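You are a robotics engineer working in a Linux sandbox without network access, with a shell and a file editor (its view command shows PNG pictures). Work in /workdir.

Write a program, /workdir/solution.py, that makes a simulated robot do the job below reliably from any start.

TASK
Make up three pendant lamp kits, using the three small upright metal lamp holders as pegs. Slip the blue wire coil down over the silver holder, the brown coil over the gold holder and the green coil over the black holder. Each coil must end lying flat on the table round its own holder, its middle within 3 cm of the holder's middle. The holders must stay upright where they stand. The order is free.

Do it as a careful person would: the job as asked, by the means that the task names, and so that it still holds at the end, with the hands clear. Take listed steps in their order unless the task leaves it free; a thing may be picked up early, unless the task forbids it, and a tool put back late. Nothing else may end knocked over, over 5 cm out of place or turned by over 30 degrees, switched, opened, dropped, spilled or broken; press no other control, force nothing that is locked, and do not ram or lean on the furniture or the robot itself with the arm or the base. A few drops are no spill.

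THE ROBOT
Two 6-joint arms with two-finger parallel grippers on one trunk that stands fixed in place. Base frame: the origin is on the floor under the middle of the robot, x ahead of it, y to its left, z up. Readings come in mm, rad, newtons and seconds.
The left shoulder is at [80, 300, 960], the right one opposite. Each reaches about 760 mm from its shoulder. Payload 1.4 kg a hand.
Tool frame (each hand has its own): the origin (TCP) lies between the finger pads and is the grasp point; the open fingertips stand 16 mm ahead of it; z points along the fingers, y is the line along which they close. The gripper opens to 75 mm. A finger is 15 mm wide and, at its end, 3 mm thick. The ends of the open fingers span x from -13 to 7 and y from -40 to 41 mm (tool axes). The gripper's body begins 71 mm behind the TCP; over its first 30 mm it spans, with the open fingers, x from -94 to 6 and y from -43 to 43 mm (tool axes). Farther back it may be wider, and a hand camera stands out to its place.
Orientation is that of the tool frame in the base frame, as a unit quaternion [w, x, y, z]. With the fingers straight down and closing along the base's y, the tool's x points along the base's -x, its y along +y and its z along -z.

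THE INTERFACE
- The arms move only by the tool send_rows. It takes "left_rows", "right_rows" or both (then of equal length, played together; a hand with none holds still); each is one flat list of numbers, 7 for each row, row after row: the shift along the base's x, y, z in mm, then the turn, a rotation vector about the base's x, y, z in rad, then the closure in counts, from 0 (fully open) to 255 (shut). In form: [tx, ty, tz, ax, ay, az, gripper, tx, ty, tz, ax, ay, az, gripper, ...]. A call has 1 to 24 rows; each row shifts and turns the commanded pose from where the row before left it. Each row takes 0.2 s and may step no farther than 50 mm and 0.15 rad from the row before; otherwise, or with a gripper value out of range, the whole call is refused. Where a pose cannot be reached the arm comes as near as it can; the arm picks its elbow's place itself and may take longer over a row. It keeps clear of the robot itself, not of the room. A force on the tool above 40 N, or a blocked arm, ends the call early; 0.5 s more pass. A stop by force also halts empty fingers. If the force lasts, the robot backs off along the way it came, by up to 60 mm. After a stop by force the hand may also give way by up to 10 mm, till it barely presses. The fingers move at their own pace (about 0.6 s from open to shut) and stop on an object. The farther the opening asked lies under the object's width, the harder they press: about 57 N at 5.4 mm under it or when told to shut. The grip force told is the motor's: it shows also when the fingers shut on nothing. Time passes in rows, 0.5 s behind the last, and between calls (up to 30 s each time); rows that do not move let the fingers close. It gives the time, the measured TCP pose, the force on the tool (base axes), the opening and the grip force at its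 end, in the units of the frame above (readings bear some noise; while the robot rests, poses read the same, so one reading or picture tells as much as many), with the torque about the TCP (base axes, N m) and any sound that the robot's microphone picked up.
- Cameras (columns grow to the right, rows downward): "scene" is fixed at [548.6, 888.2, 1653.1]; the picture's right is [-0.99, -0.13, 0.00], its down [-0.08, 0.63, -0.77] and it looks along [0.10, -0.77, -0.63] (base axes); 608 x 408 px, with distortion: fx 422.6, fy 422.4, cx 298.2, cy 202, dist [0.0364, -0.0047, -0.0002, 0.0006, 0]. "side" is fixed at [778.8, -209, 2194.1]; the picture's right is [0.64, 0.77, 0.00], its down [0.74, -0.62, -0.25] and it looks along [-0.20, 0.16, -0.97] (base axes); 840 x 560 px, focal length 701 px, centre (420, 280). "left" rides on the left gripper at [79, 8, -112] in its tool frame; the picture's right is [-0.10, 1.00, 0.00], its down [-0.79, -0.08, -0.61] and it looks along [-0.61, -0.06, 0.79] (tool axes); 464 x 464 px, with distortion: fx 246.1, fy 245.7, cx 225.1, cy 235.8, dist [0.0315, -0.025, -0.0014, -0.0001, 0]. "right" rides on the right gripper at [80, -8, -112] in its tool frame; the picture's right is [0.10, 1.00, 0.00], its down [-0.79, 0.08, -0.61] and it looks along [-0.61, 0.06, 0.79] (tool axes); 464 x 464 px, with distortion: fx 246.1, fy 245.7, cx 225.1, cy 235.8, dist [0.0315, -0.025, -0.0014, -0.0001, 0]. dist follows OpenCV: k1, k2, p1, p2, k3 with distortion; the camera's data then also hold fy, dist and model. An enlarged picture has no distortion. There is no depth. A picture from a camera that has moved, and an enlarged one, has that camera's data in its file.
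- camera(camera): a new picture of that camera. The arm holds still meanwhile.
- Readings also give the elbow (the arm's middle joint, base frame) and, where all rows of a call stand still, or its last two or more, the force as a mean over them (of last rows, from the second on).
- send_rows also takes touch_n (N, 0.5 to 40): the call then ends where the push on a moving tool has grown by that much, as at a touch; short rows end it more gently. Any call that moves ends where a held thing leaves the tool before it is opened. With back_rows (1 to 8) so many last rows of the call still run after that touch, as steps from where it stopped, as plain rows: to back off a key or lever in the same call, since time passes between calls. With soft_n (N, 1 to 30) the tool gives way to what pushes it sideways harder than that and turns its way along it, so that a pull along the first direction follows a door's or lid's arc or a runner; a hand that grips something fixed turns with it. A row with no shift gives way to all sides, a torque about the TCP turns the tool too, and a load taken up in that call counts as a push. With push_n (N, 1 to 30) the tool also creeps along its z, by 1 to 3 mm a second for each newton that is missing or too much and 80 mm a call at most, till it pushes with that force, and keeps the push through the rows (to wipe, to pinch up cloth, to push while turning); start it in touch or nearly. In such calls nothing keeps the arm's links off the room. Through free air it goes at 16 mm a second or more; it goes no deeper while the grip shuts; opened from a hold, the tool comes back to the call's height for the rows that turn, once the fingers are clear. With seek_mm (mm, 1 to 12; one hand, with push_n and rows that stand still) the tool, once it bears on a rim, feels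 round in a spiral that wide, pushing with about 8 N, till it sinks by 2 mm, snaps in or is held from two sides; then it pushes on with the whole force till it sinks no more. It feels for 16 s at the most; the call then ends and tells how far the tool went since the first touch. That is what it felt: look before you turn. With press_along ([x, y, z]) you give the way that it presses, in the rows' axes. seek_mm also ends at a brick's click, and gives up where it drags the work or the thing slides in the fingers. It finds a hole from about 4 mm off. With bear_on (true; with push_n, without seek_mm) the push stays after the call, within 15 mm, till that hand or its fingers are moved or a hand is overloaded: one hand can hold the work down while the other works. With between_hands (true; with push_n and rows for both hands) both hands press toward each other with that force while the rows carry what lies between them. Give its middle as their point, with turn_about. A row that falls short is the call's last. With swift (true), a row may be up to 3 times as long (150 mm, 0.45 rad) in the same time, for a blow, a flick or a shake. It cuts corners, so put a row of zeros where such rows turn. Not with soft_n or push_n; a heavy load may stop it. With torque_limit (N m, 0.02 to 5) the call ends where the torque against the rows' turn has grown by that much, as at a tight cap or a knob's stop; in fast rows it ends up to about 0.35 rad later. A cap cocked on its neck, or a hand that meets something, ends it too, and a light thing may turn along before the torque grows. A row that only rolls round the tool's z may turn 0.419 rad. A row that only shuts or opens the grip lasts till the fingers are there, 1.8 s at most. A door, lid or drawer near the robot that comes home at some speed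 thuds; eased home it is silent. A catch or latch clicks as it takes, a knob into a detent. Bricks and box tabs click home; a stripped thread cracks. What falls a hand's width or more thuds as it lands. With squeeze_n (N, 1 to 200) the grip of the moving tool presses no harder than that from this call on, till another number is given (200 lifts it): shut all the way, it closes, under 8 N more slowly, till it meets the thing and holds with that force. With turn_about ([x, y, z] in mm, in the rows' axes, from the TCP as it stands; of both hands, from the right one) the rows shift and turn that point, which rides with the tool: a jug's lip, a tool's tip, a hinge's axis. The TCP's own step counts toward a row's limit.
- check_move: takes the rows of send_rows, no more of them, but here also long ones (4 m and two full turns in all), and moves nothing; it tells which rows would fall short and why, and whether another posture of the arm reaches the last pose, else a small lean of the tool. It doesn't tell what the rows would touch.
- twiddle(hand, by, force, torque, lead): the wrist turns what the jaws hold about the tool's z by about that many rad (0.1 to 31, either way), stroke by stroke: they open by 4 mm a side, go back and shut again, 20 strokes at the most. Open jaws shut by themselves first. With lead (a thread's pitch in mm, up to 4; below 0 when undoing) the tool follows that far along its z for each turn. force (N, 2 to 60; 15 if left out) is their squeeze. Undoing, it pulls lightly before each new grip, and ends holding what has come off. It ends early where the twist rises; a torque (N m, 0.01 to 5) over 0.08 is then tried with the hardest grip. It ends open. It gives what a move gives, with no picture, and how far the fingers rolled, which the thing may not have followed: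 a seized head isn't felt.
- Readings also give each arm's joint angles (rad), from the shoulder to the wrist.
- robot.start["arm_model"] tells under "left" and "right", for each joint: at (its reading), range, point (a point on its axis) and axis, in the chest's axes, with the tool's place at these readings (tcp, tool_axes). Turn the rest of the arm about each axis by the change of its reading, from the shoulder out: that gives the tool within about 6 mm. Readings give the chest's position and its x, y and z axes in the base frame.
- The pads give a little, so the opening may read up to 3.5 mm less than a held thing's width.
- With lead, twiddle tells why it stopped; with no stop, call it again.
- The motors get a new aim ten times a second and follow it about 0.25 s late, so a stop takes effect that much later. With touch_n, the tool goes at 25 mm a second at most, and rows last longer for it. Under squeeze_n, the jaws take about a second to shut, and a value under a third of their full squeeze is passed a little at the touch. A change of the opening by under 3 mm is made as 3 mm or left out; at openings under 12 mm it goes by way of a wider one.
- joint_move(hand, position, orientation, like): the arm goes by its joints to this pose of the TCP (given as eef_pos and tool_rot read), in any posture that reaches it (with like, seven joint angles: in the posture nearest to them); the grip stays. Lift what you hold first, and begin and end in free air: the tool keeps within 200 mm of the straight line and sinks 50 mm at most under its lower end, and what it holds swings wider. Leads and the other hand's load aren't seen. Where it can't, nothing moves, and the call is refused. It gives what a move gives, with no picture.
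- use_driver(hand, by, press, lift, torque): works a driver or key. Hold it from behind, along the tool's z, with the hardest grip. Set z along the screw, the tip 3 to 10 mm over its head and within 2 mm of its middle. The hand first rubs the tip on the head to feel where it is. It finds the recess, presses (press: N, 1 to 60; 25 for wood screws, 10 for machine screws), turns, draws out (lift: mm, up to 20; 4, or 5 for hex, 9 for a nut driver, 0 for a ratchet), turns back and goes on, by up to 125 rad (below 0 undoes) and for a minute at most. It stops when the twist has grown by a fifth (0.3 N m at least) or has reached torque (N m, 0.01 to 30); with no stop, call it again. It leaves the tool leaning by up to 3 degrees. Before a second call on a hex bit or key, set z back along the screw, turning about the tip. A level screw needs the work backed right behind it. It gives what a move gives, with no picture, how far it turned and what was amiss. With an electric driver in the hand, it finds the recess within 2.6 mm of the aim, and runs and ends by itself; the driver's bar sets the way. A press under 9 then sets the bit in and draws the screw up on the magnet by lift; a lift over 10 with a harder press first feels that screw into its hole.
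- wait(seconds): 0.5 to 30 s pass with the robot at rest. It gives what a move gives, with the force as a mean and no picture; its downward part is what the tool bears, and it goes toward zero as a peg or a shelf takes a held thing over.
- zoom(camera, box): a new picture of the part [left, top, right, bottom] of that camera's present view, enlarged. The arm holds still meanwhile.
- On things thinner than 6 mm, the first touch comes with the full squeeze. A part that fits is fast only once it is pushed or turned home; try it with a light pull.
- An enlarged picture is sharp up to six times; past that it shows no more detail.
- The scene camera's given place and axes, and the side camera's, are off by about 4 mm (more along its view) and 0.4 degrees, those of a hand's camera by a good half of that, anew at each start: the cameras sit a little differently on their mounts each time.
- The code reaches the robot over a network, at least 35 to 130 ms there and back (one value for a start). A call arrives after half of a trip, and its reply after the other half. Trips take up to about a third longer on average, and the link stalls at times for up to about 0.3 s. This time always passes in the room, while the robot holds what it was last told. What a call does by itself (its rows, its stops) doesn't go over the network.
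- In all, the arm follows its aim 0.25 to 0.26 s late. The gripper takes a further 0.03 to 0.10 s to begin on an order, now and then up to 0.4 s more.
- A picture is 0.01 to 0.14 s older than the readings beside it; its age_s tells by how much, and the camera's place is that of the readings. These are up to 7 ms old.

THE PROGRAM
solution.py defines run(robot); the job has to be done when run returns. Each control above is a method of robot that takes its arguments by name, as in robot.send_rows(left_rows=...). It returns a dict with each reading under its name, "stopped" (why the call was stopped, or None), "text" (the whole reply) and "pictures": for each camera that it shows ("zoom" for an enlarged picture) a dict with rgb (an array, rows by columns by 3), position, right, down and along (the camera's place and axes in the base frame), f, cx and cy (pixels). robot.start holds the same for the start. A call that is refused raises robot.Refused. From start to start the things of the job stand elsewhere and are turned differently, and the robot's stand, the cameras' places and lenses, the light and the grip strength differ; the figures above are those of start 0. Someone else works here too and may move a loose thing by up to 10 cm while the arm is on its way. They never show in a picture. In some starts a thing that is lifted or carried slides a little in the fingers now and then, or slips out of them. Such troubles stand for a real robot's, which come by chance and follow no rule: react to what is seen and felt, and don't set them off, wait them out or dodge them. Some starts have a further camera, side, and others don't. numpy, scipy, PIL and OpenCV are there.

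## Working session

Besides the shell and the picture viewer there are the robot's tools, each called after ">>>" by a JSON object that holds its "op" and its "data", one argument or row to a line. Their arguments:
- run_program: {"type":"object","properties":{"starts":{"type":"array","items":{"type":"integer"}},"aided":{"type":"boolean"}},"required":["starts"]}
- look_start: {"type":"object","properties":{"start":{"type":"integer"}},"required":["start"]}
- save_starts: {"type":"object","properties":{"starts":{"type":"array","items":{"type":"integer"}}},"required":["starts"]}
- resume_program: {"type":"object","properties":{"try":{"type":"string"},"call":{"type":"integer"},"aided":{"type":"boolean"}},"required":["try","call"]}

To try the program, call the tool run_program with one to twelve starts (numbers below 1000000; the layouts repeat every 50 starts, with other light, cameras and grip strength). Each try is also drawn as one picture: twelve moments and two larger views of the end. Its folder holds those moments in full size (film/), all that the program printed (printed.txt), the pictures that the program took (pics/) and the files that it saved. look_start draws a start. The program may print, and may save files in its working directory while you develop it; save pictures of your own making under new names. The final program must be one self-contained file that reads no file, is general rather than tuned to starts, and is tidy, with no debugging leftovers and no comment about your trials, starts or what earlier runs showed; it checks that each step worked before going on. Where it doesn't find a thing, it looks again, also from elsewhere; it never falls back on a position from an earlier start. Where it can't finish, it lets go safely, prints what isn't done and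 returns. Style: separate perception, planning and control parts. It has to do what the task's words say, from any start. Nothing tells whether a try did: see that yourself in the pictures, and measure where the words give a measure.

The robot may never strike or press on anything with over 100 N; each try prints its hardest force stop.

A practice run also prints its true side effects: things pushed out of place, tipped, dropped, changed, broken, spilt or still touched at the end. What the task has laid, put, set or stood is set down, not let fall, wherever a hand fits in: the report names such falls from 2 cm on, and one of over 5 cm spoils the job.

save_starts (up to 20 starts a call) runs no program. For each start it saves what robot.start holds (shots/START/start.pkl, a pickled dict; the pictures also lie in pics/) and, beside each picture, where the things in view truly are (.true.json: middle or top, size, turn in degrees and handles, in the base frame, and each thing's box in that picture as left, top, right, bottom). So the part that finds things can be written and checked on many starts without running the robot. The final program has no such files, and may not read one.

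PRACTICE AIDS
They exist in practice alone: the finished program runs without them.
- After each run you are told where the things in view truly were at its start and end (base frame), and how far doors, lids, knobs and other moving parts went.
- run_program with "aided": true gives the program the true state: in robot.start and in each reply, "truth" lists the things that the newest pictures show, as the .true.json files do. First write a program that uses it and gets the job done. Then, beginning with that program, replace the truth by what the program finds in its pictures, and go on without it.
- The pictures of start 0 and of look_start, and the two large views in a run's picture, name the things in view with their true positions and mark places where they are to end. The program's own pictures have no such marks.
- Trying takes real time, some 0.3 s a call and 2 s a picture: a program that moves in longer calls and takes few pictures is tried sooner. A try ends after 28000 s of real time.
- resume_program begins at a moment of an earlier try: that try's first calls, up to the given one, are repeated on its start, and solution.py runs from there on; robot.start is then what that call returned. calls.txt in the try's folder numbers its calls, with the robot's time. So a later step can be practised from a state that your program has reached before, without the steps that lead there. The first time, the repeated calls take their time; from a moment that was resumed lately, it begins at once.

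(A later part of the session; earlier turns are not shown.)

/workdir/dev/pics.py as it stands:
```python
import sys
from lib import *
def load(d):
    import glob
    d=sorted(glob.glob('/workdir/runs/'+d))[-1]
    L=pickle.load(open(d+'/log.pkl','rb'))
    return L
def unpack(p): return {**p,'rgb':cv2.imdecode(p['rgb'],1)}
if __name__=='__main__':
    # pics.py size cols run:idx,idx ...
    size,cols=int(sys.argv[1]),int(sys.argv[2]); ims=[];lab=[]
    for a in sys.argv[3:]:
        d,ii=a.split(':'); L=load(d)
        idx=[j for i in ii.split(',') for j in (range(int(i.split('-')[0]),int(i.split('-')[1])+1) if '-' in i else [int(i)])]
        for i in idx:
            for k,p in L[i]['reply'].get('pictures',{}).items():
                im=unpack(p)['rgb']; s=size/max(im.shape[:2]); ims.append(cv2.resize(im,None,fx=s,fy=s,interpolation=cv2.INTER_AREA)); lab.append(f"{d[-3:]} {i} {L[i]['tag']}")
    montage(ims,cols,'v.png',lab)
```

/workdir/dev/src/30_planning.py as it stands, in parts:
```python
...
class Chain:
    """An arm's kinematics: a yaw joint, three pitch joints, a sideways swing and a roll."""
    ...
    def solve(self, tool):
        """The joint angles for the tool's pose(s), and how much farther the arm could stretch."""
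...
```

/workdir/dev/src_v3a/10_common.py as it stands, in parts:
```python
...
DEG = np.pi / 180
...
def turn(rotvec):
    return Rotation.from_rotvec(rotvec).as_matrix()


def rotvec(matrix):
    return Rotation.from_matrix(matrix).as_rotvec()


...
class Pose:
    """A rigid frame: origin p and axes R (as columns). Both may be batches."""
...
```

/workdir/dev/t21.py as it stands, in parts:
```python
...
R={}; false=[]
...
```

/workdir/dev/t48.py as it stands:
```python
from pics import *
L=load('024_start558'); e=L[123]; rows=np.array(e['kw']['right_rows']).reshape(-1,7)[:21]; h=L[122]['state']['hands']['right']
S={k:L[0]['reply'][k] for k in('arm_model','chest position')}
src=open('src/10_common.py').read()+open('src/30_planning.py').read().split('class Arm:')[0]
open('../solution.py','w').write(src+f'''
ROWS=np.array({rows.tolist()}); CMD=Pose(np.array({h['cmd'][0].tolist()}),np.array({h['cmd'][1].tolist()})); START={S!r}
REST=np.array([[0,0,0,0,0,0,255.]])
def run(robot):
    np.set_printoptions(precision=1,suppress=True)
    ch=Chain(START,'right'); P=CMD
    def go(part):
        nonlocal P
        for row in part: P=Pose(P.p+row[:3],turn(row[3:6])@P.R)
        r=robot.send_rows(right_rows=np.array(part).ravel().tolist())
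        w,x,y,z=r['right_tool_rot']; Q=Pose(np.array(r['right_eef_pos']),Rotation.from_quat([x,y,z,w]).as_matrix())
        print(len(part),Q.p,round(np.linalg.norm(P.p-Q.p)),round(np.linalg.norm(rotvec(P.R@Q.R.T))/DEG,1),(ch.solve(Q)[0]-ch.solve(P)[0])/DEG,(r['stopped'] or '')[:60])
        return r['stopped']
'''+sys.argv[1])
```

```bash
cd /workdir/dev; cat > t53.py <<'EOF'
from pics import *
import glob
np.set_printoptions(precision=1,suppress=True,linewidth=200)
def pose(r,n):
    w,x,y,z=r[n+'_tool_rot']; return Pose(np.array(r[n+'_eef_pos'],float),Rotation.from_quat([x,y,z,w]).as_matrix())
for run in sys.argv[2:]:
    L=load(run); r0=L[0]['reply']; C={n:pose(r0,n) for n in('left','right')}; prev=dict(C)
    for i,e in enumerate(L):
        if e['call']!='send_rows': continue
        n=[k for k in e['kw']][0].split('_')[0]; r=e['reply']; rows=np.array(e['kw'][n+'_rows']).reshape(-1,7); ch=Chain(r0,n)
        P0=C[n]; P=P0
        for row in rows: P=Pose(P.p+row[:3],turn(row[3:6])@P.R)
        Q=pose(r,n); lag=lambda P,Q:'%.0f %.1f %s'%(np.linalg.norm(P.p-Q.p),np.linalg.norm(rotvec(P.R@Q.R.T))/DEG,((ch.solve(Q)[0]-ch.solve(P)[0])/DEG)[1:4])
        if r['stopped'] and 'blocked' in r['stopped'] or (not r['stopped'] and np.linalg.norm(P.p-Q.p)>float(sys.argv[1])):
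            print(run[-3:],i,e['tag'][:5],len(rows),'STOP' if r['stopped'] else 'ok  ','pre',lag(P0,prev[n]),'d',(P.p-P0.p).round(),'mv',(Q.p-prev[n].p).round(),'post',lag(P,Q),'sl %.0f'%ch.solve(P)[1])
        C[n]=Q if r['stopped'] else P; prev[n]=Q
EOF
python3 t53.py 54 036_start608 036_start558 036_start569 036_start518 | cut -c1-200
```

```text
608 124 hook_ 7 ok   pre 54 9.5 [1.1 1.6 6.3] d [42. -3.  0.] mv [44. -2. -3.] post 56 9.3 [1.4 1.9 5.6] sl 29
608 128 lower 9 STOP pre 56 9.3 [1.4 1.9 5.6] d [  2.  -1. -30.] mv [ -5.  -0. -34.] post 62 10.9 [1.3 1.6 7.4] sl 36
608 175 appro 4 STOP pre 49 11.6 [ 2.1 -2.8 11.7] d [1. 1. 3.] mv [-16.  -5. -38.] post 93 19.8 [ 3.2 -1.9 17.4] sl 82
608 227 lower 9 STOP pre 24 5.7 [ 3.5 -1.9 -0.2] d [  1.  -0. -29.] mv [ -3.  -1. -32.] post 25 5.7 [ 3.5 -2.6  1.9] sl 51
608 277 hook_ 4 ok   pre 51 10.6 [ 3.1 -3.6 10.5] d [-2.  0.  7.] mv [-1.  0. -1.] post 57 11.4 [ 4.  -4.3 11. ] sl 29
608 278 hook_ 4 STOP pre 57 11.4 [ 4.  -4.3 11. ] d [-1.  0. 12.] mv [-16.  -5. -39.] post 110 20.2 [ 5.9 -3.5 16.9] sl 29
608 293 trans 24 ok   pre 36 6.7 [-0.1 -1.8 -4.5] d [ -79. -394.   76.] mv [ -51. -380.   76.] post 57 15.7 [  3.4 -11.2  -0.4] sl 47
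608 302 trans 15 ok   pre 53 14.6 [ 2.2 -9.6  0.8] d [242. 266. -81.] mv [241. 267. -78.] post 54 14.3 [ 10.2 -22.1  10.3] sl 96
608 309 strad 9 ok   pre 50 15.1 [ 11.6 -21.7   9.8] d [ 23.  -2. -66.] mv [ 23.  -1. -50.] post 59 14.8 [  7.6 -19.5   9.6] sl 118
608 310 strad 4 ok   pre 59 14.8 [  7.6 -19.5   9.6] d [ -2.  -2. -14.] mv [ -1.  -1. -14.] post 59 14.5 [  7.3 -19.3   9.5] sl 118
608 311 strad 4 ok   pre 59 14.5 [  7.3 -19.3   9.5] d [-1. -1. -2.] mv [-2. -2. -4.] post 57 14.3 [  7.1 -18.7   9.2] sl 119
608 313 strad 5 ok   pre 57 14.3 [  7.1 -18.7   9.2] d [ -1.  -3. -10.] mv [-0. -4. -8.] post 59 14.7 [  6.6 -18.4   9.3] sl 122
608 314 close 2 ok   pre 59 14.7 [  6.6 -18.4   9.3] d [0. 0. 0.] mv [0. 2. 0.] post 60 14.7 [  6.7 -18.5   9.1] sl 122
608 329 lower 9 STOP pre 37 21.5 [ 12.8 -32.5  34.3] d [  1.   3. -29.] mv [ -3.  -1. -33.] post 36 23.2 [ 10.8 -30.   35.3] sl 99
608 330 put_d 18 ok   pre 0 0.0 [0. 0. 0.] d [-53. -47.  93.] mv [-66. -49.  35.] post 60 9.6 [3.2 0.4 5.9] sl 103
558 119 appro 23 ok   pre 40 6.8 [2.3 1.9 2.3] d [178. -37.  53.] mv [176. -34.  39.] post 54 9.5 [0.9 2.1 6.1] sl 55
558 124 hook_ 7 ok   pre 53 9.1 [0.9 2.2 5.6] d [43. -5.  1.] mv [46. -2. -2.] post 56 8.7 [1.2 2.6 4.4] sl 22
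558 125 hook_ 4 ok   pre 56 8.7 [1.2 2.6 4.4] d [-1. -1. -4.] mv [-2. -1. -3.] post 55 9.1 [1.4 1.9 5.3] sl 22
558 129 lower 9 STOP pre 55 9.1 [1.4 1.9 5.3] d [  2.  -1. -30.] mv [  0.  -2. -32.] post 57 10.0 [1.8 0.8 6.9] sl 29
558 130 put_d 24 ok   pre 0 0.0 [0. 0. 0.] d [-154.   20.   87.] mv [-167.   13.   33.] post 56 10.0 [2.7 0.3 6.8] sl 156
558 170 appro 6 ok   pre 52 11.0 [1.6 0.  8.2] d [ 9. -3.  1.] mv [ 8. -2. -6.] post 59 11.5 [1.7 0.7 8.2] sl 69
558 177 hook_ 4 ok   pre 54 10.4 [ 2.  -0.1  7.5] d [ 0. -0.  5.] mv [ 1. -0.  4.] post 55 10.5 [ 2.3 -0.4  7.6] sl 29
569 119 appro 24 ok   pre 28 5.3 [2.2 1.8 1.2] d [257. -69.  48.] mv [246. -69.  21.] post 57 10.2 [1.1 2.  6.7] sl 84
569 120 appro 9 ok   pre 57 10.2 [1.1 2.  6.7] d [ 57. -19.   9.] mv [ 62. -18.   1.] post 62 11.0 [1.1 2.2 7.3] sl 70
569 124 hook_ 8 ok   pre 62 11.0 [1.1 2.2 7.3] d [41. 11.  4.] mv [46. 12.  4.] post 61 9.9 [1.2 2.5 5.8] sl 30
569 128 lower 11 ok   pre 61 9.9 [1.2 2.5 5.8] d [  2.   1. -30.] mv [  2.   1. -25.] post 56 9.7 [1.1 1.8 6.4] sl 34
518 142 appro 24 ok   pre 39 6.8 [2.5 1.5 2.6] d [ 226. -134.   51.] mv [ 221. -131.   29.] post 60 10.6 [1.1 2.4 6.2] sl 71
518 143 appro 6 ok   pre 60 10.6 [1.1 2.4 6.2] d [ 20. -14.   2.] mv [ 21. -14.   0.] post 61 10.9 [0.9 2.7 6.4] sl 67
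518 147 hook_ 8 ok   pre 61 10.9 [0.9 2.7 6.4] d [46.  3. -1.] mv [49.  5.  1.] post 59 9.6 [0.8 3.3 4.6] sl 23
518 151 lower 11 ok   pre 59 9.6 [0.8 3.3 4.6] d [  2.  -0. -30.] mv [  1.  -0. -28.] post 57 10.0 [1.4 1.4 6.5] sl 29
```

```bash
cd /workdir/dev; python3 t48.py "
    def wrist(part,deg):
        Q=P
        for row in part: Q=Pose(Q.p+row[:3],turn(row[3:6])@Q.R)
        a=ch.solve(Q)[0]; a[3]+=deg*DEG; T=ch.place(a)[0]
        return np.array([[*(T.p-Q.p),*rotvec(T.R@Q.R.T),255.]])
    if go(np.vstack([ROWS[:10]]+[REST]*3)): return
    part=ROWS[10:20]
    if go(np.vstack([part,REST,REST,wrist(part,1.5),REST])): return
    for k in range(3):
        part=np.vstack([wrist([],-1.5),ROWS[19]*[0.7,0.7,1,1,1,1,1],ROWS[19]*[0.7,0.7,1,1,1,1,1]])
        if go(np.vstack([part,REST,REST,wrist(part,1.5),REST])): return
    part=wrist([],-3)
    if go(np.vstack([part]+[REST]*10+[wrist(part,3),REST])): return
    for k in range(8):
        if go(np.vstack([wrist([],-0.5),REST])): return
"
```

```text
(no output)
```

>>> {"op": "resume_program", "data": {
  "try": "024_start558",
  "call": 122,
  "aided": true
}}

```text
start 558: the program ran to its end; ended at 249 s after 4 calls; force stops 0; side effects: wire coil is still touched; wire coil does not stay where it was left; picture: runs/037_start558/film.png
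truly, at the start (base frame, mm): wire coil middle [540.0, 209.0, 895.0], turned 177.0 degrees; store table top [680.0, -50.0, 880.0], turned -90.0 degrees; wire coil middle [543.0, -26.0, 895.0], turned 0.0 degrees; wire coil middle [474.0, -243.0, 895.0], turned 53.0 degrees; lamp holder middle [710.0, -246.0, 911.0], turned -180.0 degrees; lamp holder middle [713.0, 242.0, 911.0], turned -180.0 degrees
truly, at the end (base frame, mm): wire coil middle [727.0, 239.0, 895.0], turned 150.0 degrees; store table top [680.0, -50.0, 880.0], turned -90.0 degrees; wire coil middle [708.0, -34.0, 955.0], turned 38.0 degrees; wire coil middle [721.0, -242.0, 895.0], turned 71.0 degrees; lamp holder middle [779.0, -38.0, 911.0], turned -180.0 degrees; lamp holder middle [710.0, -246.0, 911.0], turned -180.0 degrees; lamp holder middle [713.0, 242.0, 911.0], turned -180.0 degrees
13 [566.1  -1.9 957.7] 48 8.4 [0.  1.5 1.8 4.6 1.5 1.6] 
14 [651.6 -22.6 971.4] 49 8.3 [0.3 0.7 2.1 5.2 0.3 1.7] 
7 [665.2 -24.7 971.5] 51 8.5 [0.3 1.  2.  5.3 0.2 1.7] 
7 [664.8 -32.2 926.3] 101 17.4 [ 0.3  2.3  2.8 11.6  0.4  2.8] stopped in row 7 (right hand): the arm was blocked; the comm
```

```bash
cd /workdir/dev; python3 t48.py "
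    for part in (ROWS[:10],ROWS[10:17],ROWS[17:18],ROWS[18:19],ROWS[19:20]):
        if go(np.vstack([part]+[REST]*3)): return
    print(robot.check_move(right_rows=[0,0,0,0,0,0,255])['text'][-400:])
    if go(np.vstack([REST]*24)): return
    for k in range(5):
        if go(np.vstack([ROWS[19]*[0.7,0.7,1,1,1,1,1]]*1+[REST]*3)): return
    if go(np.vstack([REST]*24)): return
    if go(np.vstack([[0,1,0,0,0,0,255]]*8+[REST]*3)): return
    if go(np.vstack([[0,-5,0,0,0,0,255]]*8+[REST]*3)): return
"
```

```text
(no output)
```

>>> {"op": "resume_program", "data": {
  "try": "024_start558",
  "call": 122,
  "aided": true
}}

```text
start 558: the program ran to its end; ended at 255 s after 8 calls; force stops 0; side effects: wire coil is still touched; picture: runs/038_start558/film.png
truly, at the start (base frame, mm): wire coil middle [540.0, 209.0, 895.0], turned 177.0 degrees; store table top [680.0, -50.0, 880.0], turned -90.0 degrees; wire coil middle [543.0, -26.0, 895.0], turned 0.0 degrees; wire coil middle [474.0, -243.0, 895.0], turned 53.0 degrees; lamp holder middle [710.0, -246.0, 911.0], turned -180.0 degrees; lamp holder middle [713.0, 242.0, 911.0], turned -180.0 degrees
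truly, at the end (base frame, mm): wire coil middle [727.0, 239.0, 895.0], turned 150.0 degrees; store table top [680.0, -50.0, 880.0], turned -90.0 degrees; wire coil middle [692.0, -35.0, 956.0], turned 29.0 degrees; wire coil middle [721.0, -242.0, 895.0], turned 71.0 degrees; lamp holder middle [779.0, -38.0, 911.0], turned -180.0 degrees; lamp holder middle [710.0, -246.0, 911.0], turned -180.0 degrees; lamp holder middle [713.0, 242.0, 911.0], turned -180.0 degrees
13 [566.1  -1.9 957.7] 48 8.4 [0.  1.5 1.8 4.6 1.5 1.6] 
10 [626.3 -14.5 973.6] 48 8.7 [0.3 0.5 2.  5.8 0.6 1.8] 
4 [635.  -16.9 974.5] 49 8.8 [0.3 0.5 2.1 5.8 0.6 1.8] 
4 [643.4 -21.  971.1] 54 9.5 [0.1 0.6 2.3 6.2 0.6 1.9] 
4 [651.9 -23.3 972. ] 54 9.7 [0.1 0.6 2.3 6.3 0.5 2.2] 
every row is in reach
24 [652.1 -23.5 971.6] 55 9.8 [0.1 0.6 2.2 6.5 0.6 2.2] 
4 [643.8 -29.  931.6] 99 17.9 [ 0.2  2.   2.6 12.5  0.9  3.3] stopped in row 4 (right hand): the arm was blocked; the comm
```

```bash
cd /workdir/dev; cat > t54.py <<'EOF'
from pics import *
import glob
np.set_printoptions(precision=1,suppress=True,linewidth=200)
def pose(r,n):
    w,x,y,z=r[n+'_tool_rot']; return Pose(np.array(r[n+'_eef_pos'],float),Rotation.from_quat([x,y,z,w]).as_matrix())
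S=[pickle.load(open(f,'rb')) for f in sorted(glob.glob('../shots/*/start.pkl'))[:60]]
for n in('left','right'):
    P=np.array([s[n+'_eef_pos'] for s in S]); A=np.array([rotvec(pose(s,n).R@np.diag([-1.,1,-1]))/DEG for s in S]); print(n,P.mean(0),P.std(0),A.mean(0),A.std(0))
for run in ['007_start8','010_start57','011_start58','019_start208','020_start258','024_start208','024_start558','036_start558','036_start608','036_start569','036_start518','024_start519','020_start319','020_start218']:
    L=load(run); r0=L[0]['reply']; C={n:Pose(pose(r0,n).p,np.diag([-1.,1,-1])) for n in('left','right')}; prev={n:pose(r0,n) for n in C}; live=dict.fromkeys(C,True); ok=[]
    for i,e in enumerate(L):
        if e['call']!='send_rows': continue
        n=[k for k in e['kw']][0].split('_')[0]; r=e['reply']; rows=np.array(e['kw'][n+'_rows']).reshape(-1,7); ch=Chain(r0,n)
        if not live[n]: continue
        P0=C[n]; P=P0
        for row in rows: P=Pose(P.p+row[:3],turn(row[3:6])@P.R)
        Q=pose(r,n); lag=lambda P,Q:(round(np.linalg.norm(P.p-Q.p)),round(np.linalg.norm(rotvec(P.R@Q.R.T))/DEG,1),((ch.solve(Q)[0]-ch.solve(P)[0])/DEG)[1:])
        if r['stopped']:
            live[n]=False
            if 'blocked' in r['stopped']: print('   STOP',i,'pre',*lag(P0,prev[n]))
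        else: ok.append((lag(P,Q),np.round(r[n+'_wrist_force']),np.round(r[n+'_ft_torque'],1)))
        C[n]=P; prev[n]=Q
    m=max(ok,key=lambda o:o[0][1]); print(run,'max ok',*m[0],m[1],m[2])
EOF
python3 t54.py
```

```text
left [301.9 313.8 890.7] [13.  49.  26.5] [ 0.1 -0.1 -0.3] [0.4 0.4 0.3]
right [ 303.8 -303.1  889.5] [12.4 31.8 26.9] [-0.1 -0.3  0.2] [0.3 0.2 0.3]
   STOP 117 pre 67 10.2 [2.7 1.6 5.7 2.1 0.9]
007_start8 max ok 58 10.2 [1.6 1.8 6.4 0.5 1.2] [-9. -3. -6.] [-0.   0.2 -0. ]
   STOP 98 pre 71 9.8 [ 3.   3.1  3.6 -0.1 -1. ]
010_start57 max ok 73 11.0 [ 4.   0.7  6.  -0.9 -1.7] [-1.  0. -7.] [-0.   0.1  0. ]
011_start58 max ok 67 10.1 [ 3.2  2.5  4.2 -0.7 -0.6] [ 1.  0. -7.] [-0.1  0.2  0. ]
019_start208 max ok 48 8.5 [ 2.3  1.1  5.  -0.4 -0.5] [ 8. -1. -2.] [-0.   0.3 -0. ]
020_start258 max ok 41 8.3 [ 1.4  0.5  6.1  0.5 -0.7] [ 2. -0. -1.] [ 0.   0.4 -0. ]
   STOP 149 pre 30 4.7 [1.8 1.6 1.2 0.7 0.3]
024_start208 max ok 45 7.8 [0.6 2.8 4.1 1.9 1.1] [-6. -1. -5.] [ 0.1  0.2 -0. ]
   STOP 123 pre 38 6.3 [1.7 2.7 1.6 1.1 0.8]
024_start558 max ok 55 9.7 [2.5 1.3 5.5 1.9 1. ] [ 6.  1. -4.] [0.1 0.2 0. ]
   STOP 129 pre 55 9.3 [1.4 1.7 5.6 1.  1.6]
036_start558 max ok 54 9.7 [0.9 2.  6.3 1.4 1.7] [-2. -1. -3.] [ 0.   0.2 -0. ]
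   STOP 128 pre 56 8.8 [1.  3.2 4.  1.  1.9]
036_start608 max ok 50 9.2 [ 2.5  0.6  5.9 -0.2 -0.5] [ 5. -1. -3.] [0.  0.3 0. ]
036_start569 max ok 62 11.2 [ 1.1  1.8  8.1 -0.4  0.5] [-7. -1. -4.] [-0.   0.2 -0.1]
036_start518 max ok 44 8.2 [1.5 1.  5.5 0.5 1.3] [-8.  2. -5.] [ 0.   0.2 -0. ]
024_start519 max ok 61 10.9 [ 1.3  1.6  7.8 -0.5  0.8] [-4. -1. -3.] [ 0.   0.2 -0. ]
020_start319 max ok 61 11.0 [ 1.   1.8  8.  -0.8  0.7] [-8. -0. -4.] [-0.   0.2 -0. ]
020_start218 max ok 64 10.3 [ 1.2  3.   5.6 -0.2  1.6] [-12.  -2.  -4.] [-0.   0.2 -0.1]
```

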